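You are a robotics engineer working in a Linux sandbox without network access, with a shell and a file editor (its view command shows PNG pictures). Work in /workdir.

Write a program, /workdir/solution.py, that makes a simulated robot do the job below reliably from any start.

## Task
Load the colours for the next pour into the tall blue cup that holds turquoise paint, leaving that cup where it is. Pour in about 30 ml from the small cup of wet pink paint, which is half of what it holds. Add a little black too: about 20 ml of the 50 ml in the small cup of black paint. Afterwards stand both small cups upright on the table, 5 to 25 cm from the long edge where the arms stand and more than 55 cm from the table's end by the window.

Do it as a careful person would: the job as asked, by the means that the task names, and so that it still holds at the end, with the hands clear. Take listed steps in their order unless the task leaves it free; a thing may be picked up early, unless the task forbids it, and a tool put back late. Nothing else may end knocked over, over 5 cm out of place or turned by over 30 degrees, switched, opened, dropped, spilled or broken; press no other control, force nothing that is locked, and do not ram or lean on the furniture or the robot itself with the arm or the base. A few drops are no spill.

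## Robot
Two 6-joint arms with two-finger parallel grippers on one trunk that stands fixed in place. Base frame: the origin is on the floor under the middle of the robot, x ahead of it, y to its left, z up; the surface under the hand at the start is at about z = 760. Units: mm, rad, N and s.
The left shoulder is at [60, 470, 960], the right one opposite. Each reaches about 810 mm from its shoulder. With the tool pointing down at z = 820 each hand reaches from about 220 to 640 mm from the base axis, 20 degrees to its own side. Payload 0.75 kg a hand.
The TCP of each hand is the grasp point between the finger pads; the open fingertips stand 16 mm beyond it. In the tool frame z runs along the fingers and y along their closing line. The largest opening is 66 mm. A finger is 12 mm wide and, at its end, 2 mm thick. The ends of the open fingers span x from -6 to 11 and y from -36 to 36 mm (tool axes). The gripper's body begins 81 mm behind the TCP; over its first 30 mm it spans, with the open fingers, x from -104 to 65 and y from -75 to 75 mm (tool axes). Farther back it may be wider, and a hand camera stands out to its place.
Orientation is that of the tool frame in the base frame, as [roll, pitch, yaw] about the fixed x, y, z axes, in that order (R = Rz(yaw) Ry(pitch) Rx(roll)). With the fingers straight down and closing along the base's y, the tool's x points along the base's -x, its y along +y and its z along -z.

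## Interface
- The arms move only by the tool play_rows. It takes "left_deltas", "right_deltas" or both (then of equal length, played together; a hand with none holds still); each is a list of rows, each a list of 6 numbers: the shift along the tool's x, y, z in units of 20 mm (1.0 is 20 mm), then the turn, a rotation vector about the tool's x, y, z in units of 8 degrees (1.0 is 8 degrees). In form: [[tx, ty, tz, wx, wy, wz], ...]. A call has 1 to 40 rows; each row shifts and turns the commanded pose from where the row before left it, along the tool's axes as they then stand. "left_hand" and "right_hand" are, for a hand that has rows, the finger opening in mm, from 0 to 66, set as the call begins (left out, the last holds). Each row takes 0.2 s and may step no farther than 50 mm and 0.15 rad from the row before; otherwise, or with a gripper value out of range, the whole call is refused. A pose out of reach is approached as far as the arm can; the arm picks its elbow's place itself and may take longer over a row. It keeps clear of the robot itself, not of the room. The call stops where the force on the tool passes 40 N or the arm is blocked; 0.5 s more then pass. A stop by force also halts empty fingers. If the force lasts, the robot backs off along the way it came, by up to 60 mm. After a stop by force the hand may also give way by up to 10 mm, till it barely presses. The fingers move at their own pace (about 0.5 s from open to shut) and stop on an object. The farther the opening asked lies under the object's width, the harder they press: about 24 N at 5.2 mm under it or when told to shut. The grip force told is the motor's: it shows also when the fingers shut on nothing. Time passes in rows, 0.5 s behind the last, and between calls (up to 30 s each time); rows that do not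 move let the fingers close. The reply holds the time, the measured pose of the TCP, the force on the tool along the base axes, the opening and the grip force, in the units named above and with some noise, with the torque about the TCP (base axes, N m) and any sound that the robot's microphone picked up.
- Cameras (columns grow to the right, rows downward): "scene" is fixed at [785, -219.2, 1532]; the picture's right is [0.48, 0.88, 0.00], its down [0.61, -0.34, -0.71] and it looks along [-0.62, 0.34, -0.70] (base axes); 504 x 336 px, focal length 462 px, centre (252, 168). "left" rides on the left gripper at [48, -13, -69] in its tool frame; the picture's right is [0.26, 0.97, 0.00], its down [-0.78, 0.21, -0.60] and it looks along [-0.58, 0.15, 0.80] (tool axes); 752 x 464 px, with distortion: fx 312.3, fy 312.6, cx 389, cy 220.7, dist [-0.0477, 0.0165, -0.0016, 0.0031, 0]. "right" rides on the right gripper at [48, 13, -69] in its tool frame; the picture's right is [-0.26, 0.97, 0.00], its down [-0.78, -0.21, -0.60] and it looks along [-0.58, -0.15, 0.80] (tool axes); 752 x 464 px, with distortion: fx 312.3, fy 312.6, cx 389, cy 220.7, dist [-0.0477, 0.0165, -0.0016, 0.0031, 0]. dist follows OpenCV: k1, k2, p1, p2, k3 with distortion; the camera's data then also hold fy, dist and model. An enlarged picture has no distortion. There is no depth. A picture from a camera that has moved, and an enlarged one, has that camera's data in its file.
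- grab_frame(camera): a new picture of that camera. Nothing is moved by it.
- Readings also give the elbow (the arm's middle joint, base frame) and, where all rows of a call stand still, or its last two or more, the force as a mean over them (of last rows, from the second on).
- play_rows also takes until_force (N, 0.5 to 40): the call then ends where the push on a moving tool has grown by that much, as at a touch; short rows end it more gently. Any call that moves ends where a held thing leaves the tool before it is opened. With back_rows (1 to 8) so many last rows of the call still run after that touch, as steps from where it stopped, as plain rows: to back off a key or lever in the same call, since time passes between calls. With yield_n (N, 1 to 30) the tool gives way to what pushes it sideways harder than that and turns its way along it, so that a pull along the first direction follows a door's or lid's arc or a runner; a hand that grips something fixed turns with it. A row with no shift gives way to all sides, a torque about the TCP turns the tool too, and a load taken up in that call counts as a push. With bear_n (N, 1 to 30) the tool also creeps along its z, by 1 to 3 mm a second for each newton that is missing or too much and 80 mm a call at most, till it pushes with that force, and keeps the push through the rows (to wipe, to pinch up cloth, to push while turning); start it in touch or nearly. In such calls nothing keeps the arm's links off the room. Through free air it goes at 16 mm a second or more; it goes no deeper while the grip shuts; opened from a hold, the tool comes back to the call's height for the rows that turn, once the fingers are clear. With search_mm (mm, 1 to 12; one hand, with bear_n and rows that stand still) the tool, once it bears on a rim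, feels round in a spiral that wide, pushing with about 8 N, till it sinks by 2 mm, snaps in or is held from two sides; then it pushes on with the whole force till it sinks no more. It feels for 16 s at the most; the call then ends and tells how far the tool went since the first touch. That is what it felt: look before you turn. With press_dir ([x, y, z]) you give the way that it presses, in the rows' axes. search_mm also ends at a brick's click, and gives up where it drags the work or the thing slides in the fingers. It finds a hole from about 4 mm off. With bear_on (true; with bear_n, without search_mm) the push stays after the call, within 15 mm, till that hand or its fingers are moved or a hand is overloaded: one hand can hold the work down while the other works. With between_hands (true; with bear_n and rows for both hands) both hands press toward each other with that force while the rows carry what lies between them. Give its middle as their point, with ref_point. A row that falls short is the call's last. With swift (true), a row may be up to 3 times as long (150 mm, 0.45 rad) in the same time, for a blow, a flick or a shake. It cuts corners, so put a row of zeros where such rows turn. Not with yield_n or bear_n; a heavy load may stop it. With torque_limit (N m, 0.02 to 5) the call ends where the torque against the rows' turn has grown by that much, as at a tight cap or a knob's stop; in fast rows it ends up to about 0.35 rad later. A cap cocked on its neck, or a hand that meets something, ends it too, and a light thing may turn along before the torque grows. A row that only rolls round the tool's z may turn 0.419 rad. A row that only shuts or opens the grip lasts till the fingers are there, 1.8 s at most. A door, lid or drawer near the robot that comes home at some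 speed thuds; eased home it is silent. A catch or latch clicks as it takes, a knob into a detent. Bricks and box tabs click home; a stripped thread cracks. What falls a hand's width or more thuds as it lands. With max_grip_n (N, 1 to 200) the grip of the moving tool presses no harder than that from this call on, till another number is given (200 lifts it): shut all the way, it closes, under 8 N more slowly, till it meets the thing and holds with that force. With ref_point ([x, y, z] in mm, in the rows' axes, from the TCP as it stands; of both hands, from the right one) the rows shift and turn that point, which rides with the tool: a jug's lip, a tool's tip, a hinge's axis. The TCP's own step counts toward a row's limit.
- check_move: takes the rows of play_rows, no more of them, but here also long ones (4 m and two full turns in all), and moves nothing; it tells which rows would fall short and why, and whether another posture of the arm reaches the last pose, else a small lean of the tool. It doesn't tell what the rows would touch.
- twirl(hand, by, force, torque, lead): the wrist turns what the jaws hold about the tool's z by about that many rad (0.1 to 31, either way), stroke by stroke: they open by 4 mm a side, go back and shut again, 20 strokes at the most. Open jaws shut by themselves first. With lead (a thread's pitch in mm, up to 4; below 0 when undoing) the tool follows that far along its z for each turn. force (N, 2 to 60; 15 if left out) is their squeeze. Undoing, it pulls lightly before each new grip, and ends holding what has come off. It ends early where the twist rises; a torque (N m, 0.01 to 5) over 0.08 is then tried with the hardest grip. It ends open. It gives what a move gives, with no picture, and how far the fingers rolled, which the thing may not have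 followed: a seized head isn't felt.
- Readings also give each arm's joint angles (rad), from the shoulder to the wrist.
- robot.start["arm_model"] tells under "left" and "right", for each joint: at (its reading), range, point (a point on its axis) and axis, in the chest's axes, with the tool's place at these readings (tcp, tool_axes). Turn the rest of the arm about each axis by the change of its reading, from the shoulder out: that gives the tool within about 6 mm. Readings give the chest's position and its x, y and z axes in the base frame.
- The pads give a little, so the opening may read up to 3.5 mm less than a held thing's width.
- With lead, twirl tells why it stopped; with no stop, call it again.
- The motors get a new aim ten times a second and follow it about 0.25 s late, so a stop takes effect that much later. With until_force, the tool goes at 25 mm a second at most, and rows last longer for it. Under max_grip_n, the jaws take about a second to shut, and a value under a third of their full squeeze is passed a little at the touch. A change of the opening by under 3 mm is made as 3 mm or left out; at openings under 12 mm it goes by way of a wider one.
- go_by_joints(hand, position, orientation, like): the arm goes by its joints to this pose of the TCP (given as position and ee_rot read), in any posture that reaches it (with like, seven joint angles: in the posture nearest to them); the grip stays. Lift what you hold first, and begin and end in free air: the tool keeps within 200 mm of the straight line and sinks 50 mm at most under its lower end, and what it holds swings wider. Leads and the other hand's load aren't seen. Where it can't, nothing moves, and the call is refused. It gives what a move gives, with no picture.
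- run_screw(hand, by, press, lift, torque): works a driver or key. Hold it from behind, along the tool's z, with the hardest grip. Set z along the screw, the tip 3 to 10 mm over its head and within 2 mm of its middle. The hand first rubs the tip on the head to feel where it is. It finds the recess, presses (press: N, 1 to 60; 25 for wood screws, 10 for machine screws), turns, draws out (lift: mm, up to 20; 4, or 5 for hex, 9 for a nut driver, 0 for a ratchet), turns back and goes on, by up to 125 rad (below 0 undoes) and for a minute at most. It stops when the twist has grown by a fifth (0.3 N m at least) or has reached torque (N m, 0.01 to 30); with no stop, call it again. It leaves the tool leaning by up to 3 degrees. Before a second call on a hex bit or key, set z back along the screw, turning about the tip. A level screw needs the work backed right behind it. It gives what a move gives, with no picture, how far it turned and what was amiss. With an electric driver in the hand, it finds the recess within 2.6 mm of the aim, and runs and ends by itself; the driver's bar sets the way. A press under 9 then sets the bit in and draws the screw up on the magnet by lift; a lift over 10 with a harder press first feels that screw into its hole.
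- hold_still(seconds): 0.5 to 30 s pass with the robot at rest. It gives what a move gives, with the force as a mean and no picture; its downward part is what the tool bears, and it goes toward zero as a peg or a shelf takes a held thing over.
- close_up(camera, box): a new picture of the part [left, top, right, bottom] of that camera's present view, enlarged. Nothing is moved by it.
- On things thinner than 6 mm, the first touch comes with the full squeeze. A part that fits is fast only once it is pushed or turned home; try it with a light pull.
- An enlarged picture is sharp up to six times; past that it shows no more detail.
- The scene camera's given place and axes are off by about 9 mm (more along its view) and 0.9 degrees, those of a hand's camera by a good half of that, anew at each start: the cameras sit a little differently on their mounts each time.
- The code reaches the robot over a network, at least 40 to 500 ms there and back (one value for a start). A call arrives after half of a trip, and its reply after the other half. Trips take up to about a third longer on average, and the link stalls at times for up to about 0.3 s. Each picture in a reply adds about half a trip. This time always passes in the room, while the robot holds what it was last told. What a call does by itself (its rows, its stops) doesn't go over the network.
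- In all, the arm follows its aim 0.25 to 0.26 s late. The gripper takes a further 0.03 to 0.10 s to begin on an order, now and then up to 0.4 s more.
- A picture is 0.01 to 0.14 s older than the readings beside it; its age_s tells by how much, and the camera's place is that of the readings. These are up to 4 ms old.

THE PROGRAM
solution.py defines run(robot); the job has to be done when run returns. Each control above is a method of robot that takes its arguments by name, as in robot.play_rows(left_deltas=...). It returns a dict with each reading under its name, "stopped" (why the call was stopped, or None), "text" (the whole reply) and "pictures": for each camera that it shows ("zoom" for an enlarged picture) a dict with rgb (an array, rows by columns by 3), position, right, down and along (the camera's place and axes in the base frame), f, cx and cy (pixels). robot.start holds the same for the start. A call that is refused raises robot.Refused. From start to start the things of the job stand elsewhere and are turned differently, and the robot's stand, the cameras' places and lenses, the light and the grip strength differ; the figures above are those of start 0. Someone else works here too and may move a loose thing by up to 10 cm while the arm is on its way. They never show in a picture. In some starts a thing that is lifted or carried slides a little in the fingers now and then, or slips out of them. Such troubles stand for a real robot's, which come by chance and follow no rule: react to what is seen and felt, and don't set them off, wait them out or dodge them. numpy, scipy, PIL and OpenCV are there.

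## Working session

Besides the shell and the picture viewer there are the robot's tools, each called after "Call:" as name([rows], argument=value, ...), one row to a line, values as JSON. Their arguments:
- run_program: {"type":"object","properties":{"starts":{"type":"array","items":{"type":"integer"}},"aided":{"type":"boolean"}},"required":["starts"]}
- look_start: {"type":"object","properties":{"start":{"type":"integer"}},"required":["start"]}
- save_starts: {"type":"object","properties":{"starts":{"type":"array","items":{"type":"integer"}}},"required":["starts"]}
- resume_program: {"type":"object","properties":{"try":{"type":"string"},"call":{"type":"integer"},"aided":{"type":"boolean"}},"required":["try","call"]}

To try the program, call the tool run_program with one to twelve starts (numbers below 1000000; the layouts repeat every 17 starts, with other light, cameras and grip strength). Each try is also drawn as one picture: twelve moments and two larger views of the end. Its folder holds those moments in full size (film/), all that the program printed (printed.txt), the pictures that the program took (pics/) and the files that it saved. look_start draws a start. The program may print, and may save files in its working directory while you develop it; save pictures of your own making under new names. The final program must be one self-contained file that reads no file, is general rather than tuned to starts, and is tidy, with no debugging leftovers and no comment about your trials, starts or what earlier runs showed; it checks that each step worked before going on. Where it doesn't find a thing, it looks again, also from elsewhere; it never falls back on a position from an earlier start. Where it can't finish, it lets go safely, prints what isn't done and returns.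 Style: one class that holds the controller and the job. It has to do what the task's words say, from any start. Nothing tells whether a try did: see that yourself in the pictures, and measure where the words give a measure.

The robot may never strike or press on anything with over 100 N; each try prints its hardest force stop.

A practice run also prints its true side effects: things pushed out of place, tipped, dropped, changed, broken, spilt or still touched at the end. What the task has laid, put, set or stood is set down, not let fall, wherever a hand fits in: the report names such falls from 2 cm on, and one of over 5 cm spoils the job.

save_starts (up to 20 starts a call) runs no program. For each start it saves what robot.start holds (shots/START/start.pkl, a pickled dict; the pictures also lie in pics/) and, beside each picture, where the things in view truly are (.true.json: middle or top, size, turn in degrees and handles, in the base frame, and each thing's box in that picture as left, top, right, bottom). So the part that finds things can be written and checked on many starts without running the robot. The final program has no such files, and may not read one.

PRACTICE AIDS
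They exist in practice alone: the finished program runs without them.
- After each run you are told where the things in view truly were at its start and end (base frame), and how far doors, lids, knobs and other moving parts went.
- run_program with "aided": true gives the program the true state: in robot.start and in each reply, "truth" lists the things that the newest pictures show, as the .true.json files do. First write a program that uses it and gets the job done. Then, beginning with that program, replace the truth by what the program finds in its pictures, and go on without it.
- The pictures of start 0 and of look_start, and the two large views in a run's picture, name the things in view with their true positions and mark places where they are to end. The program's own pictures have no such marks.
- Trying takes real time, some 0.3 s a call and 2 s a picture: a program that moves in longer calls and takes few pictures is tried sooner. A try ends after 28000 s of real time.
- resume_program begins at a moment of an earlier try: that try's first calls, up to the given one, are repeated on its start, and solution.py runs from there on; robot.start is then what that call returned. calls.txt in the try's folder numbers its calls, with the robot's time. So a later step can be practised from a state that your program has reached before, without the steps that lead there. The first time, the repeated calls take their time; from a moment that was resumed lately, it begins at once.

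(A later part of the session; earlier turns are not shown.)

Call:
run_program(starts=[0,35,36,37,38,39,40,41,42,43,44,45], aided=true)

```text
start 0: the program ran to its end; ended at 315 s after 194 calls; force stops 0; side effects: small cup tipped; spilled 43 ml or g; something was spilt; picture: runs/015_start0/film.png
truly, at the start (base frame, mm): used cup with dried pink paint middle [337.0, 358.0, 790.0], turned -115.0 degrees; blue rinsing cup middle [447.0, 109.0, 815.0], turned 21.0 degrees; table front edge top [405.0, 500.0, 760.0], turned -90.0 degrees; small paint cup middle [337.0, -91.0, 788.0], turned -13.0 degrees; black paint bottle nozzle cap middle [627.0, 200.0, 978.0], turned -105.0 degrees; black paint bottle middle [627.0, 200.0, 864.0], turned -105.0 degrees
truly, at the end (base frame, mm): used cup with dried pink paint middle [384.0, 356.0, 790.0], turned -139.0 degrees; blue rinsing cup middle [447.0, 109.0, 815.0], turned 21.0 degrees; table front edge top [405.0, 500.0, 760.0], turned -90.0 degrees; small paint cup middle [349.0, -91.0, 783.0], turned -44.0 degrees; microfibre cloth middle [401.0, -431.0, 762.0], its own corners [[245.0, -262.0, 740.0], [246.0, -585.0, 737.0], [556.0, -593.0, 763.0], [558.0, -270.0, 765.0]], 100% lying open
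41 66.5 tilt 51.8 read 51.8 true 50 pos [-0.41  1.61 -0.96] off blue [ 6.5 -6.5  1.9]
44 74.9 held ml 47.1 sure 0.98 [0.93 1.  ] moved [-0.08  0.68 -0.16] lean [-0.86 -0.2 ] ov 0.025 0.023 w 51.4 F 9.3 tilt 1 err [ 1.6  7.4 -2.1]
46 79.4 held ml 47.1 sure 0.98 [0.93 1.  ] moved [ 0.04 -0.06  0.03] lean [-0.86 -0.26] ov 0.025 0.023 w 51.4 F 9.0 tilt 1 err [ 2.6  8.  -2.3]
46 79.4 round pink poured 12.23 cling 3.00 4.38
47 79.4 scene blue 0.71 [-1.71  1.43  0.  ]
47 79.4 scene black 0.96 [ 2. -0.  0.]
49 83.8 before [ 0.17 -0.13  0.02] 0.98
52 89.9 tilt 60.6 read 60.8 true 59 pos [-1.1  1.3 -3.7] off blue [ 6.7 -6.7  3.6]
55 98.7 held ml 29.1 sure 0.99 [0.93 1.  ] moved [-0.01  0.13  0.15] lean [-1.29  0.12] ov 0.024 0.022 w 51.4 F 9.0 tilt 1 err [ 2.1  7.1 -2.8]
57 103.4 held ml 29.1 sure 0.99 [0.94 1.  ] moved [-0.   -0.13 -0.52] lean [-1.24  0.08] ov 0.024 0.022 w 51.4 F 8.7 tilt 1 err [ 1.7  7.4 -2.8]
57 103.4 round pink poured 30.24 cling 4.38 4.45
58 103.4 scene blue 0.69 [-1.71  1.43  0.  ]
58 103.4 scene black 0.97 [ 2. -0.  0.]
58 103.4 place 1.00 [1015.  125.]
61 112.0 held ml 29.3 sure 1.00 [0.97 1.  ] moved [-0.8  0.   3. ] lean [-1.09 -0.17] ov 0.023 0.023 w 50.6 F 8.5 tilt 1 err [-0.9  9.4 -1.1]
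62 116.2 down [-0.5  0.8 -3.2] [-7.5, 5.7, 10.7] 50.60
67 121.6 standing ml 30.3 sure 0.98 [0.98 1.  ] moved [-0.63 -0.21  1.24] lean [-1.25 -0.63] ov -0.007 -0.004 w 65.5 F 0.0 tilt 0 err [-3.9  7.8 -0.2]
67 121.6 standing ml 30.3 sure 0.99 [0.98 1.  ] moved [0.15 0.12 0.22] lean [-0.14 -0.09] ov -0.004 -0.002 w 65.5 F 0.0 tilt 0 err [-3.9  8.   0. ]
71 130.2 scene blue 0.94 [-1.71  1.43  0.  ]
71 130.2 scene pink 0.95 [-4.9  3.9  0. ]
71 130.2 scene black 0.98 [ 2. -0.  0.]
71 130.2 plan black True left 1 0.85 [-90. -90. -15.]
73 134.6 high 1.06 [ -6. -12.   0.]
75 137.1 low 1.05 [  2. -12.   0.]
78 139.8 standing ml 46.1 sure 0.92 [0.87 0.88] moved [ 0.09 -0.06  0.18] lean [ 5.1 -2.4] ov -0.000 -0.008 w 65.5 F 0.0 tilt 0 err [6.4 4.1 7.1]
78 139.8 standing ml 45.1 sure 0.89 [0.92 0.86] moved [-0.46  0.28 -0.51] lean [ 0.54 -0.47] ov -0.008 -0.009 w 65.5 F 0.0 tilt 0 err [6.7 4.6 6.6]
81 147.5 at cup [-11.9  -9.8  -9.7] 0.26
Trouble: the black cup isn't between the fingers.
Trouble: no standing black cup was found.
Trouble: no standing black cup was found.
Trouble: no standing black cup was found.
Poured 30 ml of pink paint.
Poured 0 ml of black paint.
Not done: it should be about 20 ml.
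Not done: the black cup isn't seen standing where it is wanted.

start 35: the program ran to its end; ended at 265 s after 129 calls; force stops 0; side effects: none; picture: runs/015_start35/film.png
truly, at the start (base frame, mm): used cup with dried pink paint middle [377.0, 145.0, 790.0], turned 150.0 degrees; blue rinsing cup middle [505.0, 43.0, 815.0], turned -48.0 degrees; table front edge top [405.0, 400.0, 760.0], turned -90.0 degrees; small paint cup middle [399.0, -89.0, 788.0], turned 147.0 degrees; black paint bottle nozzle cap middle [674.0, 100.0, 978.0], turned -105.0 degrees
truly, at the end (base frame, mm): used cup with dried pink paint middle [415.0, 170.0, 790.0], turned 109.0 degrees; blue rinsing cup middle [505.0, 43.0, 815.0], turned -48.0 degrees; table front edge top [405.0, 400.0, 760.0], turned -90.0 degrees; small paint cup middle [400.0, -45.0, 788.0], turned 156.0 degrees; microfibre cloth middle [401.0, -531.0, 762.0], its own corners [[245.0, -362.0, 740.0], [245.0, -685.0, 737.0], [556.0, -693.0, 763.0], [558.0, -370.0, 765.0]], 100% lying open
.9 at cup [-0.3  4.7  1.1] 0.97
83 164.7 at cup [-0.1 -3.  -1.6] 1.00
84 168.8 shut 46.60 7.80
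86 170.6 held ml 48.3 sure 0.91 [0.91 0.91] moved [-0.6 -4.6 -2.4] lean [ 1.72 -0.91] ov 0.015 0.029 w 46.6 F 8.7 tilt 0 err [-5.  -6.3 -1.1]
88 175.2 scene blue 0.94 [ 1.43 -1.71  0.  ]
88 175.2 scene pink 0.90 [-2.7 -0.5  0. ]
88 175.2 pour plan 1.00 [ 0. 45.]
90 179.2 arc 0.50 0.49
90 179.2 blue [ 3.1 12.6 -3.9] err [-1.7  7.1 -2.6]
91 179.2 scene blue 0.94 [ 1.43 -1.71  0.  ]
91 179.2 scene pink 0.75 [ 1.7 -4.9  0. ]
91 179.2 pour plan 1.00 [ 0. 45.]
93 182.6 held ml 50.6 sure 0.91 [0.89 0.95] moved [-0.58 -0.2  -0.68] lean [3.2 0.8] ov 0.008 0.035 w 46.6 F 8.0 tilt 4 err [-3.  -6.4 -1.5]
95 187.0 before [0.3  0.34 0.91] 0.75
98 193.6 tilt 48.7 read 48.6 true 52 pos [-1.   1.2 -3.1] off blue [ -1.6 -12.4  -3.3]
101 202.5 held ml 32.9 sure 0.99 [0.82 1.  ] moved [0.43 0.56 0.54] lean [1.  2.8] ov 0.019 0.032 w 46.6 F 7.6 tilt 3 err [-2.  -6.1 -0.9]
103 207.6 held ml 33.8 sure 0.98 [0.84 1.  ] moved [-0.74 -0.16 -0.85] lean [2.5 3.1] ov 0.008 0.032 w 46.6 F 7.7 tilt 3 err [-2.7 -6.7 -0.9]
103 207.6 round black poured 14.92 cling 3.00 -0.45
104 207.6 scene blue 0.75 [ 1.4 -4.9  0. ]
104 207.6 scene pink 0.56 [-2.7  1.7  0. ]
106 212.2 before [1.5 1.2 2.1] 0.77
109 218.5 tilt 51.8 read 52.1 true 55 pos [0.86 0.13 1.38] off blue [ -1.6 -12.3  -3.2]
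112 227.5 held ml 27.2 sure 0.97 [0.88 1.  ] moved [ 0.32 -0.22  0.58] lean [1.2 2.9] ov 0.014 0.035 w 46.1 F 8.4 tilt 4 err [-2.5 -6.7 -1.2]
114 232.7 held ml 26.9 sure 0.98 [0.88 1.  ] moved [0.31 0.1  0.4 ] lean [0.7 2.7] ov 0.019 0.035 w 46.1 F 8.7 tilt 4 err [-2.2 -6.1  0.1]
114 232.7 round black poured 21.22 cling -0.45 -1.02
115 232.7 scene blue 0.74 [ 1.4 -4.9  0. ]
115 232.7 scene pink 0.58 [1.7 3.9 0. ]
115 232.7 place 0.87 [690. 125.]
118 240.3 held ml 27.8 sure 0.99 [0.91 1.  ] moved [-0.41 -0.34 -1.18] lean [0.5 2.6] ov 0.008 0.029 w 46.1 F 8.8 tilt 1 err [-5.3 -6.9 -2.1]
119 244.8 down [ 0.5 -0.4 -3.8] [-7.7, 14.2, 9.1] 46.10
124 250.8 standing ml 24.7 sure 0.85 [0.9  0.79] moved [ 0.03  0.03 -0.37] lean [-1.38  1.08] ov -0.004 0.014 w 66.0 F 0.1 tilt 0 err [-5.3 -2.2  0.9]
124 250.8 standing ml 24.6 sure 0.86 [0.95 0.82] moved [ 0.07 -0.1   0.37] lean [-0.    0.07] ov -0.002 0.015 w 66.0 F 0.1 tilt 0 err [-5.3 -2.3  1.2]
129 264.4 scene blue 0.94 [ 1.43 -1.71  0.  ]
129 264.4 scene pink 0.91 [-2.7  1.7  0. ]
129 264.4 scene black 0.93 [ 2. 10.  0.]
Poured 29 ml of pink paint.
Poured 21 ml of black paint.

start 36: the program ran to its end; ended at 285 s after 146 calls; force stops 0; side effects: none; picture: runs/015_start36/film.png
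truly, at the start (base frame, mm): used cup with dried pink paint middle [643.0, -363.0, 790.0], turned -55.0 degrees; blue rinsing cup middle [484.0, -600.0, 815.0], turned -153.0 degrees; table front edge top [781.0, -286.0, 760.0], turned -135.0 degrees; small paint cup middle [373.0, -559.0, 788.0], turned 155.0 degrees
truly, at the end (base frame, mm): used cup with dried pink paint middle [649.0, -370.0, 790.0], turned -54.0 degrees; blue rinsing cup middle [484.0, -600.0, 815.0], turned -153.0 degrees; table front edge top [781.0, -286.0, 760.0], turned -135.0 degrees; small paint cup middle [547.0, -461.0, 788.0], turned 161.0 degrees
an [-0.88  1.71] ov 0.026 0.027 w 47.0 F 8.5 tilt 2 err [1.7 3.  5.5]
104 201.0 before [-0.35  0.06 -0.19] 0.99
107 207.3 tilt 48.6 read 48.5 true 50 pos [ 0.39 -1.09  0.35] off blue [ -3.9 -10.3  -4.3]
110 215.8 held ml 32.9 sure 0.87 [1.   0.95] moved [-0.16  0.02 -0.02] lean [-0.16  1.17] ov 0.026 0.027 w 47.0 F 8.8 tilt 1 err [2.7 3.2 5. ]
112 220.5 held ml 35.2 sure 0.97 [1.   0.98] moved [ 0.02 -0.    0.07] lean [-0.38  0.8 ] ov 0.026 0.031 w 47.0 F 8.5 tilt 1 err [2.4 3.4 5.2]
114 225.2 held ml 35.2 sure 0.97 [1.   0.99] moved [-0.11 -0.28  0.17] lean [-0.36  0.86] ov 0.026 0.031 w 47.0 F 8.3 tilt 1 err [2.3 2.7 4.7]
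114 225.2 round black poured 13.25 cling 3.00 0.66
115 225.2 scene blue 0.59 [4.6 4.6 0. ]
115 225.2 scene pink 0.89 [  1.7 -11.6   0. ]
116 225.2 scene blue 0.59 [4.6 4.6 0. ]
116 225.2 scene pink 0.89 [  1.7 -11.6  -0. ]
116 225.2 pour plan 1.00 [-65.   0.]
118 229.2 arc 0.61 0.61
118 229.2 blue [-0.1  0.4  2.3] err [1.  7.2 5. ]
119 229.2 scene blue 0.79 [ 4.6 -1.7  0. ]
119 229.2 scene pink 0.89 [  1.7 -11.6   0. ]
119 229.2 pour plan 1.00 [-65.   0.]
121 232.3 held ml 35.2 sure 0.99 [1.   0.98] moved [-0.01  0.58 -0.31] lean [-0.31  0.86] ov 0.026 0.031 w 47.0 F 8.3 tilt 2 err [1.9 2.5 5.3]
123 236.6 before [ 0.11 -0.24 -0.21] 0.99
126 242.5 tilt 52.9 read 52.9 true 54 pos [ 0.49 -0.02 -0.31] off blue [ -4.7 -10.6  -4.6]
129 251.2 held ml 27.9 sure 0.85 [0.99 0.88] moved [ 0.29 -0.45 -0.08] lean [-0.44  1.14] ov 0.026 0.025 w 47.0 F 8.3 tilt 1 err [2.5 3.5 4.7]
131 256.1 held ml 28.3 sure 0.94 [0.98 0.97] moved [-0.26 -0.3  -0.03] lean [-0.48  0.87] ov 0.026 0.027 w 47.0 F 8.3 tilt 1 err [2.1 2.7 4.9]
131 256.1 round black poured 20.30 cling 0.66 0.50
132 256.1 scene blue 0.61 [4.6 4.6 0. ]
132 256.1 scene pink 0.89 [  1.7 -11.6  -0. ]
132 256.1 place 1.00 [865. 100.]
135 262.9 held ml 27.4 sure 0.89 [0.98 0.91] moved [ 0.41 -0.19 -1.8 ] lean [-0.47  0.29] ov 0.025 0.036 w 47.0 F 8.2 tilt 1 err [2.3 6.2 3.3]
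136 266.7 down [-0.4 -1.6 -2. ] [-14.0, -3.2, 9.8] 47.00
141 272.4 standing ml 25.9 sure 0.95 [1.   0.96] moved [ 0.02  0.08 -0.1 ] lean [1.04 0.83] ov -0.001 0.010 w 66.1 F 0.0 tilt 0 err [2.1 7.  6.2]
141 272.4 standing ml 25.9 sure 0.94 [1.   0.97] moved [-0.05 -0.08 -0.3 ] lean [0.06 0.08] ov -0.002 0.009 w 66.1 F 0.0 tilt 0 err [2.1 7.  5.9]
146 284.4 scene blue 0.81 [4.6 4.6 0. ]
146 284.4 scene pink 0.89 [  1.7 -11.6   0. ]
146 284.4 scene black 0.63 [10.  4.  0.]
Poured 30 ml of pink paint.
Poured 20 ml of black paint.

start 37: the program ran to its end; ended at 258 s after 142 calls; force stops 0; side effects: none; picture: runs/015_start37/film.png
truly, at the start (base frame, mm): used cup with dried pink paint middle [480.0, 265.0, 790.0], turned 0.0 degrees; blue rinsing cup middle [444.0, 142.0, 815.0], turned -54.0 degrees; table front edge top [405.0, 500.0, 760.0], turned -90.0 degrees; small paint cup middle [312.0, -60.0, 788.0], turned 130.0 degrees; black paint bottle nozzle cap middle [609.0, 200.0, 978.0], turned -105.0 degrees; black paint bottle middle [609.0, 200.0, 864.0], turned -105.0 degrees
truly, at the end (base frame, mm): used cup with dried pink paint middle [465.0, 302.0, 790.0], turned 0.0 degrees; blue rinsing cup middle [444.0, 142.0, 815.0], turned -54.0 degrees; table front edge top [405.0, 500.0, 760.0], turned -90.0 degrees; small paint cup middle [365.0, 406.0, 788.0], turned 141.0 degrees; microfibre cloth middle [401.0, -431.0, 762.0], its own corners [[245.0, -262.0, 740.0], [246.0, -585.0, 737.0], [556.0, -593.0, 763.0], [558.0, -270.0, 765.0]], 100% lying open; black paint bottle nozzle cap middle [609.0, 200.0, 978.0], turned -105.0 degrees
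 -0.82] 0.96
97 172.9 shut 45.60 8.00
99 174.5 held ml 48.0 sure 0.98 [0.94 0.98] moved [ 0.44  1.02 -1.32] lean [-0.03 -0.34] ov 0.021 0.013 w 45.6 F 8.4 tilt 0 err [-7.3 -1.7 -4.5]
101 178.5 scene blue 0.92 [ 1.4 -4.9  0. ]
101 178.5 scene pink 0.89 [-0.5  6.1  0. ]
101 178.5 pour plan 1.00 [-100.    0.]
103 182.3 arc 0.65 0.74
103 182.3 blue [ 5.3  6.7 -4.2] err [-4.5  7.2 -7.2]
104 182.3 scene blue 0.93 [ 1.43 -1.71  0.  ]
104 182.3 scene pink 0.89 [-0.5  8.4  0. ]
104 182.3 pour plan 1.00 [-100.    0.]
106 184.9 held ml 50.5 sure 0.99 [0.88 1.  ] moved [-0.87  0.1  -1.62] lean [2.5 0.3] ov 0.004 0.019 w 45.6 F 8.3 tilt 1 err [-4.9 -0.5 -6.6]
108 188.7 before [1.32 0.18 1.89] 0.97
111 194.6 tilt 48.9 read 49.1 true 48 pos [ 1.39 -0.99 -0.15] off blue [ 5.7 -4.4  2.2]
114 202.7 held ml 37.8 sure 0.94 [0.91 0.98] moved [1.35 0.01 1.76] lean [-1.69 -0.59] ov 0.024 0.014 w 45.6 F 7.9 tilt 1 err [-5.1 -1.5 -5.5]
116 207.3 held ml 37.8 sure 0.95 [0.91 0.98] moved [-0.17  0.11  0.44] lean [-1.64 -0.62] ov 0.024 0.014 w 45.6 F 8.6 tilt 1 err [-5.3 -1.  -5.4]
116 207.3 round black poured 10.21 cling 3.00 3.13
117 207.3 scene blue 0.78 [-1.71 -1.71  0.  ]
117 207.3 scene pink 0.33 [ 30.5 -33.7   0. ]
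119 211.4 before [ 0.49 -0.05 -0.17] 0.97
122 217.0 tilt 55.6 read 55.6 true 54 pos [ 0.64 -0.51  0.02] off blue [ 4.8 -7.5  3.2]
125 225.3 held ml 29.8 sure 0.91 [0.93 0.99] moved [-0.04 -0.11 -0.35] lean [-1.54 -0.41] ov 0.024 0.010 w 45.5 F 8.5 tilt 1 err [-5.  -1.6 -5.3]
127 229.9 held ml 29.8 sure 0.94 [0.94 1.  ] moved [ 0.06 -0.07  0.03] lean [-1.59 -0.42] ov 0.023 0.010 w 45.5 F 8.0 tilt 1 err [-5.3 -1.2 -5.6]
127 229.9 round black poured 18.21 cling 3.13 4.28
128 229.9 scene blue 0.74 [-1.7 -4.9 -0. ]
128 229.9 scene pink 0.29 [ 30.5 -33.7   0. ]
128 229.9 place 1.00 [1040.  100.]
131 237.2 held ml 29.9 sure 0.95 [0.93 0.96] moved [-0.01  0.18 -0.05] lean [-1.63 -0.4 ] ov 0.023 0.011 w 45.5 F 7.7 tilt 1 err [-5.8 -2.6 -2.8]
132 241.5 down [-0.2 -1.3 -3.8] [-6.0, 0.8, 9.7] 44.80
137 247.4 standing ml 27.9 sure 0.82 [1.   0.93] moved [-0.22  0.2  -0.67] lean [-0.32 -1.3 ] ov -0.005 -0.020 w 65.8 F 0.0 tilt 0 err [-6.8 -0.9 -1.4]
137 247.4 standing ml 27.9 sure 0.81 [1.   0.91] moved [ 0.04  0.17 -0.02] lean [-0.04 -0.14] ov -0.004 -0.019 w 65.8 F 0.0 tilt 0 err [-6.6 -0.9 -1.4]
142 258.3 scene blue 0.92 [ 1.4 -4.9  0. ]
142 258.3 scene pink 0.89 [-0.5  6.1  0. ]
142 258.3 scene black 1.02 [-4. 10.  0.]
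Poured 30 ml of pink paint.
Poured 18 ml of black paint.

start 38: the program ran to its end; ended at 255 s after 144 calls; force stops 0; side effects: none; picture: runs/015_start38/film.png
truly, at the start (base frame, mm): used cup with dried pink paint middle [381.0, 348.0, 790.0], turned 18.0 degrees; blue rinsing cup middle [353.0, 210.0, 815.0], turned -86.0 degrees; table front edge top [355.0, 550.0, 760.0], turned -90.0 degrees; small paint cup middle [308.0, -79.0, 788.0], turned -151.0 degrees; black paint bottle nozzle cap middle [551.0, 250.0, 978.0], turned -105.0 degrees; microfibre cloth middle [351.0, -381.0, 762.0], its own corners [[195.0, -212.0, 740.0], [196.0, -535.0, 737.0], [506.0, -543.0, 763.0], [508.0, -220.0, 765.0]], 100% lying open; kitchen scale tare button middle [564.0, -495.0, 779.0], slid to -0.0 (shut 0.0, open 2.0); black paint bottle middle [551.0, 250.0, 864.0], turned -105.0 degrees; kitchen scale middle [650.0, -440.0, 769.0], turned -90.0 degrees; sponge middle [564.0, -268.0, 776.0]
truly, at the end (base frame, mm): used cup with dried pink paint middle [398.0, 354.0, 790.0], turned 11.0 degrees; blue rinsing cup middle [353.0, 210.0, 815.0], turned -86.0 degrees; table front edge top [355.0, 550.0, 760.0], turned -90.0 degrees; small paint cup middle [349.0, 484.0, 788.0], turned -130.0 degrees; microfibre cloth middle [351.0, -381.0, 762.0], its own corners [[195.0, -212.0, 740.0], [196.0, -535.0, 737.0], [506.0, -543.0, 763.0], [508.0, -220.0, 765.0]], 100% lying open; black paint bottle nozzle cap middle [551.0, 250.0, 978.0], turned -105.0 degrees; black paint bottle middle [551.0, 250.0, 864.0], turned -105.0 degrees; kitchen scale tare button middle [564.0, -495.0, 779.0], slid to -0.0 (shut 0.0, open 2.0)
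truly, parts that move: kitchen scale tare button slides from 0 (shut) to 2 (open) mm: -0 at the start, -0 to -0 on the way, -0 at the end
69.2 at cup [ 0.54 -0.06 -0.46] 0.97
99 172.6 shut 46.00 8.10
101 174.2 held ml 47.4 sure 0.98 [0.91 0.94] moved [ 0.62 -1.46 -1.08] lean [-0.08 -0.72] ov 0.017 0.008 w 46.0 F 8.5 tilt 0 err [2.3 0.3 2.7]
103 178.0 scene blue 0.93 [-1.71 -1.71  0.  ]
103 178.0 scene pink 0.88 [-4.9  3.9  0. ]
103 178.0 pour plan 0.81 [-80. -15.]
105 182.4 arc 0.82 0.99
105 182.4 blue [-1.08  1.75  1.27] err [4.4 8.4 5.9]
106 182.4 scene blue 0.66 [ 4.6 -4.9  0. ]
106 182.4 scene pink 0.49 [-9.4  6.1  0. ]
106 182.4 pour plan 0.80 [-80. -15.]
108 184.9 held ml 47.7 sure 0.96 [0.95 0.92] moved [0.21 0.42 0.34] lean [-1.72 -0.94] ov 0.020 0.013 w 46.0 F 8.3 tilt 2 err [ 2.8 -1.6  3.6]
110 188.3 before [-1.3 -1.  -2.6] 0.98
113 194.3 tilt 49.3 read 49.3 true 49 pos [ 0.12 -0.64  0.46] off blue [-5.7 -6.7 -6.8]
116 202.3 held ml 35.9 sure 0.85 [0.97 0.92] moved [ 0.19 -0.19  0.2 ] lean [-2.9  0.3] ov 0.021 0.021 w 46.0 F 7.9 tilt 2 err [ 3.2 -2.5  4. ]
118 206.6 held ml 35.7 sure 0.87 [0.97 0.91] moved [-0.17 -0.2  -0.19] lean [-2.7  0.4] ov 0.021 0.027 w 46.0 F 7.6 tilt 2 err [ 2.6 -2.2  4.3]
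118 206.6 round black poured 11.63 cling 3.00 1.84
119 206.6 scene blue 0.72 [-4.9 -1.7  0. ]
119 206.6 scene pink 0.92 [-2.7  6.1  0. ]
121 210.4 before [-0.9  -0.87 -1.84] 0.97
124 216.0 tilt 54.7 read 54.7 true 54 pos [ 0.4  -1.28  0.75] off blue [-6.5 -6.8 -7.4]
127 224.4 held ml 28.1 sure 0.85 [0.98 0.94] moved [0.11 0.22 0.13] lean [-3.1  0.4] ov 0.021 0.024 w 46.0 F 8.2 tilt 2 err [ 2.9 -1.6  4.2]
129 228.6 held ml 28.3 sure 0.80 [0.98 0.88] moved [-0.21 -0.1  -0.15] lean [-3.2  0.4] ov 0.020 0.022 w 46.0 F 8.3 tilt 2 err [ 3.3 -2.3  3.5]
129 228.6 round black poured 19.20 cling 1.84 2.40
130 228.6 scene blue 0.74 [-4.9 -1.7  0. ]
130 228.6 scene pink 0.92 [-2.7  6.1  0. ]
130 228.6 place 0.95 [1065.  125.]
133 235.3 held ml 29.4 sure 0.91 [0.94 0.91] moved [-0.26 -0.13  1.67] lean [-2.3  0.6] ov 0.027 0.017 w 45.2 F 8.5 tilt 3 err [ 4.9 -2.1  3.5]
134 239.1 down [-0.19 -0.78 -1.88] [-10.6, -4.3, 12.6] 45.20
139 244.4 standing ml 29.1 sure 0.88 [0.85 0.86] moved [-0.07 -0.05 -0.08] lean [-0.8  3. ] ov -0.003 -0.001 w 65.9 F 0.0 tilt 0 err [7.5 2.4 5.1]
139 244.4 standing ml 29.3 sure 0.88 [1.   0.81] moved [-0.06 -0.28  0.58] lean [-0.32  0.21] ov -0.005 0.001 w 65.9 F 0.0 tilt 0 err [7.2 2.4 5.6]
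144 254.5 scene blue 0.93 [-1.71 -1.71  0.  ]
144 254.5 scene pink 0.92 [-2.7  6.1  0. ]
144 254.5 scene black 0.95 [-2. 10. -0.]
Poured 30 ml of pink paint.
Poured 19 ml of black paint.

start 39: the program ran to its end; ended at 366 s after 195 calls; force stops 0; side effects: none; picture: runs/015_start39/film.png
truly, at the start (base frame, mm): used cup with dried pink paint middle [418.0, 341.0, 790.0], turned 66.0 degrees; blue rinsing cup middle [514.0, 98.0, 815.0], turned 29.0 degrees; table front edge top [405.0, 500.0, 760.0], turned -90.0 degrees; small paint cup middle [331.0, 18.0, 788.0], turned -178.0 degrees; black paint bottle nozzle cap middle [643.0, 200.0, 978.0], turned -105.0 degrees
truly, at the end (base frame, mm): used cup with dried pink paint middle [414.0, 347.0, 790.0], turned 71.0 degrees; blue rinsing cup middle [514.0, 98.0, 815.0], turned 29.0 degrees; small paint cup middle [372.0, 107.0, 788.0], turned -164.0 degrees; microfibre cloth middle [401.0, -431.0, 762.0], its own corners [[245.0, -262.0, 740.0], [246.0, -585.0, 737.0], [556.0, -593.0, 763.0], [558.0, -270.0, 765.0]], 100% lying open
-0.001 0.002 w 43.2 F 8.4 tilt 5 err [-2.3 -2.  -2.8]
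153 279.2 before [1.09 0.49 1.31] 1.00
156 285.4 tilt 58.2 read 58.0 true 54 pos [ 0.62 -1.34 -0.23] off blue [  6.7 -11.8   4.9]
159 294.1 held ml 29.8 sure 0.78 [0.91 0.94] moved [-0.26  0.04 -0.08] lean [-0.17 -0.36] ov -0.001 0.015 w 43.2 F 8.5 tilt 5 err [-2.2 -1.1 -3. ]
161 298.9 held ml 29.7 sure 0.82 [0.9  0.97] moved [ 0.3   0.17 -0.22] lean [-0.47 -0.5 ] ov 0.001 0.013 w 43.2 F 8.3 tilt 5 err [-2.4 -1.1 -3.3]
161 298.9 round black poured 17.73 cling 5.41 6.71
162 298.9 scene blue 0.52 [-1.7  4.6  0. ]
162 298.9 scene pink 0.93 [-7.1 -2.7  0. ]
163 298.9 scene blue 0.52 [-1.7  4.6  0. ]
163 298.9 scene pink 0.93 [-7.1 -2.7  0. ]
163 298.9 pour plan 0.63 [-70. -30.]
165 303.1 arc 0.68 0.53
165 303.1 blue [-0.27 -0.1   0.19] err [-7.5  5.7 -4.8]
166 303.1 scene blue 0.82 [1.4 4.6 0. ]
166 303.1 scene pink 0.92 [-7.1 -2.7  0. ]
166 303.1 pour plan 0.63 [-70. -30.]
168 306.1 held ml 29.9 sure 0.82 [0.9  0.95] moved [-0.07  0.47  0.02] lean [ 0.02 -0.61] ov -0.003 0.012 w 43.2 F 8.8 tilt 5 err [-1.6 -1.1 -3.7]
170 311.2 before [ 0.76 -0.17  1.41] 1.00
173 316.5 tilt 59.5 read 59.5 true 55 pos [-0.35 -1.34  0.49] off blue [  7.7 -11.    5.9]
176 325.6 held ml 26.7 sure 0.83 [0.87 0.95] moved [-0.3  -0.74 -0.05] lean [-0.49 -0.16] ov 0.000 0.014 w 43.2 F 8.0 tilt 5 err [-2.3 -1.1 -3.6]
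178 330.3 held ml 25.6 sure 0.85 [0.84 0.96] moved [0.97 0.22 1.72] lean [-2.2 -0.8] ov 0.019 0.015 w 43.2 F 7.9 tilt 5 err [-2.  -1.6 -2. ]
180 335.4 held ml 25.5 sure 0.86 [0.82 0.98] moved [-0.07  0.47 -0.09] lean [-2.3 -0.8] ov 0.019 0.016 w 43.2 F 8.3 tilt 5 err [-1.9 -1.3 -2. ]
180 335.4 round black poured 21.98 cling 6.71 5.43
181 335.4 scene blue 0.52 [1.43 1.43 0.  ]
181 335.4 scene pink 0.93 [-7.1 -2.7  0. ]
181 335.4 place 0.69 [715. 100.]
184 342.4 held ml 23.6 sure 0.90 [0.97 0.94] moved [-0.2  -0.24 -0.53] lean [-1.72 -1.  ] ov 0.014 0.036 w 43.2 F 8.2 tilt 4 err [-4.   0.6 -4.7]
185 346.7 down [ 3.2 -1.5  0.7] [-9.0, 4.5, 11.7] 43.20
190 352.4 standing ml 23.4 sure 0.91 [1.   0.95] moved [0.31 0.15 1.01] lean [-5.3 -1.1] ov -0.017 -0.017 w 66.0 F 0.0 tilt 0 err [-5.1  4.3 -5.1]
190 352.4 standing ml 23.2 sure 0.92 [1.   0.95] moved [0.43 0.26 1.08] lean [-0.46 -0.15] ov -0.005 -0.009 w 66.0 F 0.0 tilt 0 err [-4.8  3.9 -4.1]
195 365.5 scene blue 0.82 [1.43 1.43 0.  ]
195 365.5 scene pink 0.92 [-7.1 -2.7  0. ]
195 365.5 scene black 0.95 [-2.  6.  0.]
Poured 35 ml of pink paint.
Poured 22 ml of black paint.

start 40: the program ran to its end; ended at 284 s after 160 calls; force stops 0; side effects: none; picture: runs/015_start40/film.png
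truly, at the start (base frame, mm): used cup with dried pink paint middle [473.0, 148.0, 790.0], turned -67.0 degrees; blue rinsing cup middle [532.0, -52.0, 815.0], turned -164.0 degrees; small paint cup middle [500.0, -189.0, 788.0], turned -162.0 degrees
truly, at the end (base frame, mm): used cup with dried pink paint middle [424.0, 41.0, 790.0], turned -68.0 degrees; blue rinsing cup middle [532.0, -52.0, 815.0], turned -164.0 degrees; small paint cup middle [413.0, -132.0, 788.0], turned -154.0 degrees; microfibre cloth middle [451.0, -581.0, 762.0], its own corners [[295.0, -412.0, 740.0], [296.0, -735.0, 737.0], [606.0, -743.0, 763.0], [608.0, -420.0, 765.0]], 100% lying open
5 at cup [0.86 1.43 0.02] 0.98
115 201.0 shut 46.60 8.20
117 202.6 held ml 48.0 sure 0.97 [0.96 0.99] moved [ 1.1  2.7 -0.4] lean [-0.77  1.72] ov 0.019 0.025 w 46.6 F 8.2 tilt 0 err [ 3.7 -7.  -0.7]
119 206.8 scene blue 0.92 [ 1.43 -1.71  0.  ]
119 206.8 scene pink 0.94 [ 6.1 -2.7  0. ]
119 206.8 pour plan 1.00 [ -5. -45.]
121 208.5 arc 0.61 0.58
121 208.5 blue [-1.27  0.97  1.43] err [ 1.5 -9.9  2.3]
122 208.5 scene blue 0.92 [ 1.43 -1.71  0.  ]
122 208.5 scene pink 0.95 [ 8.4 -2.7  0. ]
122 208.5 pour plan 1.00 [ -5. -45.]
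124 211.2 held ml 48.5 sure 0.98 [0.91 0.99] moved [0.04 0.78 0.17] lean [-0.7  2.3] ov 0.020 0.022 w 46.6 F 7.9 tilt 1 err [ 3.  -4.6 -1.9]
126 215.0 before [ 0.15 -0.28 -0.39] 1.00
129 220.9 tilt 48.9 read 48.8 true 48 pos [-2.  -1.3 -3.7] off blue [1.7 8.3 2.1]
132 229.0 held ml 35.4 sure 0.72 [0.97 0.84] moved [ 0.23 -0.57  0.02] lean [-1.43  1.8 ] ov 0.019 0.022 w 46.6 F 7.9 tilt 1 err [ 2.3 -5.8 -1.7]
134 233.8 held ml 36.3 sure 0.82 [0.95 0.93] moved [-0.    0.09 -0.01] lean [-1.32  1.9 ] ov 0.019 0.020 w 46.6 F 8.0 tilt 1 err [ 2.3 -5.3 -2. ]
134 233.8 round black poured 12.20 cling 3.00 1.47
135 233.8 scene blue 0.61 [ 1.43 -1.71  0.  ]
135 233.8 scene pink 0.94 [ 6.1 -2.7  0. ]
137 238.2 before [-0.06  0.11 -0.65] 1.00
140 243.7 tilt 53.9 read 53.9 true 53 pos [-1.3 -0.9 -4.8] off blue [1.7 8.4 2.2]
143 252.0 held ml 29.5 sure 0.74 [0.98 0.88] moved [ 0.11 -0.31 -0.22] lean [-1.7   1.89] ov 0.019 0.029 w 46.6 F 7.5 tilt 1 err [ 3.5 -5.9 -1.7]
145 256.6 held ml 29.8 sure 0.82 [0.95 0.97] moved [0.   0.11 0.08] lean [-1.81  1.73] ov 0.020 0.029 w 46.6 F 8.2 tilt 1 err [ 3.5 -5.4 -1.8]
145 256.6 round black poured 18.42 cling 1.47 2.44
146 256.6 scene blue 0.59 [1.43 1.43 0.  ]
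146 256.6 scene pink 0.94 [ 8.4 -2.7  0. ]
146 256.6 place 0.94 [640. 100.]
149 262.9 held ml 29.4 sure 0.89 [0.98 0.98] moved [-0.14  0.36  0.13] lean [-1.71  1.84] ov 0.020 0.031 w 46.6 F 8.0 tilt 0 err [ 4.6 -6.7  0. ]
150 266.9 down [ 1.2 -0.4 -2. ] [-3.1, -2.8, 7.9] 45.80
155 272.3 standing ml 27.7 sure 0.94 [1.   0.92] moved [ 0.    0.2  -0.22] lean [-1.3  2.2] ov -0.006 -0.005 w 65.7 F 0.0 tilt 0 err [ 1.9 -6.4  1. ]
155 272.3 standing ml 27.6 sure 0.95 [1.   0.95] moved [ 0.18 -0.3   0.09] lean [-0.18  0.28] ov -0.002 -0.002 w 65.7 F 0.0 tilt 0 err [ 2.  -6.7  1.1]
160 283.5 scene blue 0.88 [1.43 1.43 0.  ]
160 283.5 scene pink 0.93 [ 6.1 -2.7  0. ]
160 283.5 scene black 0.97 [-4. -0.  0.]
Poured 29 ml of pink paint.
Poured 18 ml of black paint.

start 41: the program ran to its end; ended at 366 s after 169 calls; force stops 0; side effects: none; picture: runs/015_start41/film.png
truly, at the start (base frame, mm): used cup with dried pink paint middle [425.0, 310.0, 790.0], turned -137.0 degrees; blue rinsing cup middle [500.0, 118.0, 815.0], turned -133.0 degrees; table front edge top [405.0, 500.0, 760.0], turned -90.0 degrees; small paint cup middle [301.0, -34.0, 788.0], turned 169.0 degrees; black paint bottle nozzle cap middle [700.0, 280.0, 978.0], turned -105.0 degrees; black paint bottle middle [700.0, 280.0, 864.0], turned -105.0 degrees
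truly, at the end (base frame, mm): used cup with dried pink paint middle [408.0, 303.0, 790.0], turned -143.0 degrees; blue rinsing cup middle [500.0, 118.0, 815.0], turned -133.0 degrees; table front edge top [405.0, 500.0, 760.0], turned -90.0 degrees; small paint cup middle [366.0, 432.0, 788.0], turned -144.0 degrees; microfibre cloth middle [401.0, -431.0, 762.0], its own corners [[245.0, -262.0, 740.0], [246.0, -585.0, 737.0], [556.0, -593.0, 763.0], [558.0, -270.0, 765.0]], 100% lying open
lue [-3.   0.2 -4.1]
123 266.0 held ml 27.2 sure 0.78 [0.98 0.98] moved [ 0.53 -0.23  0.19] lean [-1.07 -0.76] ov 0.026 0.026 w 46.1 F 7.6 tilt 0 err [-0.82 -0.01  1.17]
125 271.0 held ml 29.2 sure 0.82 [0.91 0.98] moved [-1.2 -0.7 -2.2] lean [ 1.13 -0.07] ov 0.001 0.026 w 46.1 F 7.8 tilt 0 err [-1.45  0.69 -1.08]
127 276.1 held ml 29.2 sure 0.85 [0.91 0.98] moved [-0.5   0.04 -0.26] lean [ 1.18 -0.06] ov 0.001 0.026 w 46.1 F 7.5 tilt 0 err [-0.35  1.25 -0.93]
127 276.1 round black poured 17.98 cling 1.59 3.32
128 276.1 scene blue 0.34 [ 4.6 14.   0. ]
128 276.1 scene pink 0.93 [-9.4 -2.7  0. ]
129 276.1 scene blue 0.35 [ 4.6 14.  -0. ]
129 276.1 scene pink 0.93 [-9.4 -2.7  0. ]
129 276.1 pour plan 1.00 [-110.  -15.]
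131 281.1 arc 0.68 0.88
131 281.1 blue [ 0.2  0.2 -3.1] err [ 3.5  2.4 -0.2]
132 281.1 scene blue 0.93 [-1.71 -1.71  0.  ]
132 281.1 scene pink 0.95 [-9.4 -2.7  0. ]
132 281.1 pour plan 1.00 [-110.  -15.]
134 284.8 held ml 26.7 sure 0.90 [0.99 0.95] moved [1.37 1.08 1.8 ] lean [-0.52 -0.71] ov 0.016 0.026 w 46.1 F 8.0 tilt 0 err [-0.56 -0.11  0.24]
136 290.0 before [ 0.02 -0.42  0.05] 1.00
139 296.1 tilt 56.3 read 56.4 true 56 pos [-0.9   0.13 -1.9 ] off blue [-2.6 -0.8 -4.4]
142 305.8 held ml 27.3 sure 0.94 [0.91 0.98] moved [-0.7  -1.06 -1.61] lean [1.3  0.55] ov 0.002 0.008 w 45.9 F 8.0 tilt 0 err [-1.03  0.52 -1.06]
144 310.8 held ml 25.9 sure 0.93 [0.94 0.96] moved [0.38 0.75 1.57] lean [0.05 0.22] ov 0.017 0.009 w 45.9 F 7.9 tilt 0 err [-0.87  0.1   0.41]
146 315.8 held ml 26.0 sure 0.95 [0.98 0.96] moved [-0.3  -0.39 -0.09] lean [0.   0.14] ov 0.016 0.008 w 45.9 F 7.4 tilt 0 err [-0.93  0.61  0.42]
146 315.8 round black poured 21.21 cling 3.32 2.65
147 315.8 scene blue 0.32 [ 4.6 14.  -0. ]
147 315.8 scene pink 0.93 [-9.4 -2.7  0. ]
147 315.8 place 0.93 [1065.  100.]
150 325.5 held ml 25.0 sure 0.90 [0.9  0.84] moved [ 0.31 -0.12  0.09] lean [-0.57 -1.07] ov 0.023 0.028 w 45.9 F 8.3 tilt 3 err [ 2.3 -2.5  0.1]
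151 330.3 down [ 1.5  1.6 -3. ] [-10.0, -3.3, 9.2] 45.60
156 337.0 standing ml 27.8 sure 0.80 [1.  0.8] moved [-0.23 -0.48  1.  ] lean [-1.   2.6] ov 0.002 0.010 w 65.7 F 0.2 tilt 0 err [3.3 0.3 2.8]
156 337.0 standing ml 24.6 sure 0.82 [1.   0.73] moved [-0.01 -0.22  0.56] lean [ 2.3 -0.6] ov 0.001 -0.011 w 65.7 F 0.2 tilt 0 err [3.1 0.2 3.4]
161 350.1 scene blue 0.94 [-1.71 -1.71  0.  ]
161 350.1 scene pink 0.94 [-7.1 -0.5  0. ]
161 350.1 scene black 0.45 [ 74. -94.   0.]
Poured 30 ml of pink paint.
Poured 21 ml of black paint.

start 42: the program ran to its end; ended at 252 s after 142 calls; force stops 0; side effects: none; picture: runs/015_start42/film.png
truly, at the start (base frame, mm): used cup with dried pink paint middle [384.0, 176.0, 790.0], turned 46.0 degrees; blue rinsing cup middle [527.0, 77.0, 815.0], turned -64.0 degrees; table front edge top [405.0, 500.0, 760.0], turned -90.0 degrees; small paint cup middle [436.0, -44.0, 788.0], turned 169.0 degrees
truly, at the end (base frame, mm): used cup with dried pink paint middle [414.0, 177.0, 790.0], turned 37.0 degrees; blue rinsing cup middle [527.0, 77.0, 815.0], turned -64.0 degrees; small paint cup middle [416.0, 18.0, 788.0], turned -176.0 degrees; microfibre cloth middle [401.0, -431.0, 762.0], its own corners [[245.0, -262.0, 740.0], [246.0, -585.0, 737.0], [556.0, -593.0, 763.0], [558.0, -270.0, 765.0]], 100% lying open
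.47] 0.98
97 169.4 shut 46.20 9.00
99 171.1 held ml 46.6 sure 0.96 [0.98 0.91] moved [ 0.7 -2.7 -0.9] lean [-0.3  -1.35] ov 0.032 0.038 w 46.2 F 8.5 tilt 0 err [1.72 0.64 0.14]
101 175.1 scene blue 0.98 [-1.71  1.43  0.  ]
101 175.1 scene pink 0.93 [-9.4 -2.7  0. ]
101 175.1 pour plan 1.00 [ 5. 45.]
103 178.3 arc 0.40 0.44
103 178.3 blue [-15.6   7.8  -7.9] err [-5.8 13.6 -6.5]
104 178.3 scene blue 0.98 [-1.71  1.43  0.  ]
104 178.3 scene pink 0.72 [-9.4  1.7  0. ]
104 178.3 pour plan 1.00 [15. 30.]
106 180.8 held ml 47.3 sure 0.91 [0.98 0.9 ] moved [-0.24  0.08 -0.29] lean [-0.47 -0.52] ov 0.034 0.038 w 46.2 F 8.9 tilt 2 err [ 1.31  1.89 -1.45]
108 184.4 before [-0.12 -0.1  -0.18] 0.99
111 190.2 tilt 49.9 read 50.0 true 52 pos [ 1.06  0.98 -0.83] off blue [  6.6 -14.5   0.4]
114 198.4 held ml 32.4 sure 0.81 [0.98 0.95] moved [ 0.01 -0.07  0.3 ] lean [0.13 0.84] ov 0.033 0.045 w 46.2 F 9.2 tilt 2 err [ 1.97  1.03 -1.84]
116 202.8 held ml 32.4 sure 0.80 [0.98 0.94] moved [-0.13 -0.08  0.07] lean [0.11 0.87] ov 0.033 0.047 w 46.2 F 8.5 tilt 2 err [ 1.85  1.32 -1.98]
116 202.8 round black poured 14.19 cling 3.00 0.37
117 202.8 scene blue 0.77 [ 1.43 -1.71  0.  ]
117 202.8 scene pink 0.93 [-9.4 -2.7  0. ]
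119 206.8 before [ 0.3   0.31 -0.85] 1.00
122 212.3 tilt 53.8 read 53.8 true 55 pos [1.13 1.04 0.8 ] off blue [  6.8 -15.2   1.4]
125 220.6 held ml 27.0 sure 0.90 [0.98 0.99] moved [ 0.22  0.37 -0.6 ] lean [-0.23  1.14] ov 0.033 0.046 w 46.2 F 8.5 tilt 2 err [ 1.3  2.  -2.3]
127 225.0 held ml 27.1 sure 0.87 [0.99 0.94] moved [-0.36 -0.28  0.53] lean [-0.41  1.26] ov 0.032 0.047 w 46.2 F 8.3 tilt 2 err [ 1.69  1.06 -1.35]
127 225.0 round black poured 19.50 cling 0.37 0.73
128 225.0 scene blue 0.77 [-1.71 -1.71  0.  ]
128 225.0 scene pink 0.93 [-9.4 -2.7  0. ]
128 225.0 place 1.00 [640. 150.]
131 231.1 held ml 26.8 sure 0.94 [0.95 0.94] moved [ 0.38 -0.08 -0.33] lean [-0.04  1.04] ov 0.031 0.051 w 46.2 F 8.2 tilt 1 err [ 2.1  1.4 -1.1]
132 234.7 down [ 1.58  0.9  -1.2 ] [-2.0, 2.5, 6.5] 46.20
137 240.1 standing ml 25.6 sure 0.90 [0.92 0.85] moved [-0.21 -0.28  0.58] lean [0.59 1.94] ov 0.005 0.023 w 66.0 F 0.0 tilt 0 err [1.7 4.7 1.3]
137 240.1 standing ml 25.5 sure 0.92 [0.95 0.85] moved [-0.12 -0.2   0.13] lean [0.15 0.18] ov 0.001 0.021 w 66.0 F 0.0 tilt 0 err [1.5 4.5 1.4]
142 251.5 scene blue 0.93 [-1.71 -1.71  0.  ]
142 251.5 scene pink 0.93 [-9.4 -2.7  0. ]
142 251.5 scene black 1.00 [-8. 10.  0.]
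Poured 29 ml of pink paint.
Poured 19 ml of black paint.

start 43: the program ran to its end; ended at 309 s after 156 calls; force stops 0; side effects: none; picture: runs/015_start43/film.png
truly, at the start (base frame, mm): used cup with dried pink paint middle [528.0, 178.0, 790.0], turned -95.0 degrees; blue rinsing cup middle [487.0, 65.0, 815.0], turned 150.0 degrees; table front edge top [405.0, 400.0, 760.0], turned -90.0 degrees; small paint cup middle [325.0, -79.0, 788.0], turned 6.0 degrees; black paint bottle nozzle cap middle [648.0, 100.0, 978.0], turned -105.0 degrees; black paint bottle middle [648.0, 100.0, 864.0], turned -105.0 degrees
truly, at the end (base frame, mm): used cup with dried pink paint middle [423.0, 201.0, 790.0], turned -136.0 degrees; blue rinsing cup middle [487.0, 65.0, 815.0], turned 150.0 degrees; table front edge top [405.0, 400.0, 760.0], turned -90.0 degrees; small paint cup middle [378.0, 326.0, 788.0], turned 10.0 degrees; microfibre cloth middle [401.0, -531.0, 762.0], its own corners [[245.0, -362.0, 740.0], [246.0, -685.0, 737.0], [556.0, -693.0, 763.0], [558.0, -370.0, 765.0]], 100% lying open
 216.1 scene pink 0.93 [-0.5  3.9  0. ]
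112 216.1 pour plan 0.98 [-95. -30.]
114 219.6 held ml 49.7 sure 0.98 [0.91 0.95] moved [-0.65  0.03 -0.93] lean [1.58 0.62] ov 0.013 0.018 w 45.2 F 9.0 tilt 1 err [0.4 0.9 2.8]
116 223.9 before [-0.56 -0.43 -0.11] 0.93
119 230.4 tilt 48.6 read 48.7 true 49 pos [-1.93 -1.16  0.76] off blue [-10.2  -7.6  -4.9]
122 239.2 held ml 35.2 sure 0.80 [0.93 0.87] moved [0.89 0.16 1.1 ] lean [-1.91  0.64] ov 0.025 0.025 w 45.1 F 9.2 tilt 1 err [ 1.1 -0.6  4. ]
124 244.4 held ml 35.3 sure 0.81 [0.95 0.9 ] moved [-0.21  0.11  0.14] lean [-1.81 -0.06] ov 0.025 0.021 w 45.1 F 9.3 tilt 1 err [ 0.9 -0.1  3.8]
124 244.4 round black poured 13.17 cling 3.00 0.92
125 244.4 scene blue 0.53 [ 4.6 -1.7  0. ]
125 244.4 scene pink 0.73 [-2.7  6.1  0. ]
126 244.4 scene blue 0.52 [ 4.6 -1.7  0. ]
126 244.4 scene pink 0.72 [1.7 8.4 0. ]
126 244.4 pour plan 0.98 [-95. -30.]
128 249.2 arc 0.47 0.87
128 249.2 blue [-0.06 -0.73  1.58] err [8.  7.2 5.2]
129 249.2 scene blue 0.93 [4.6 1.4 0. ]
129 249.2 scene pink 0.93 [-0.5  3.9  0. ]
129 249.2 pour plan 0.98 [-95. -30.]
131 252.4 held ml 36.4 sure 0.96 [0.88 0.96] moved [-0.1   0.35 -0.48] lean [-0.42  0.06] ov 0.020 0.018 w 45.1 F 8.9 tilt 1 err [0.6 0.  3.2]
133 257.1 before [ 0.39 -0.49  0.51] 0.92
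136 263.3 tilt 53.1 read 53.2 true 54 pos [-0.61 -1.03  0.75] off blue [-10.1  -7.7  -5.6]
139 272.2 held ml 29.4 sure 0.94 [0.91 0.98] moved [ 0.01 -0.52  0.59] lean [-1.45  0.17] ov 0.024 0.016 w 45.0 F 8.7 tilt 1 err [ 0.8 -0.3  4.3]
141 277.4 held ml 29.3 sure 0.96 [0.93 0.97] moved [ 0.06  0.26 -0.04] lean [-1.37  0.13] ov 0.024 0.016 w 45.0 F 9.3 tilt 1 err [1.9 0.1 4.4]
141 277.4 round black poured 19.04 cling 0.92 1.56
142 277.4 scene blue 0.55 [7.7 1.4 0. ]
142 277.4 scene pink 0.74 [1.7 8.4 0. ]
142 277.4 place 0.98 [1065.  100.]
145 286.1 held ml 30.0 sure 0.91 [0.86 0.95] moved [-0.27 -0.68 -0.56] lean [-1.13  0.28] ov 0.021 0.017 w 45.0 F 9.2 tilt 2 err [3.4 1.8 0.6]
146 290.3 down [ 2.5 -1.2 -3.3] [-8.8, 2.9, 11.5] 45.10
151 296.2 standing ml 29.2 sure 0.83 [0.99 0.8 ] moved [0.19 0.2  0.86] lean [-1.72  1.73] ov -0.007 -0.002 w 66.0 F 0.0 tilt 0 err [6.1 4.7 1.4]
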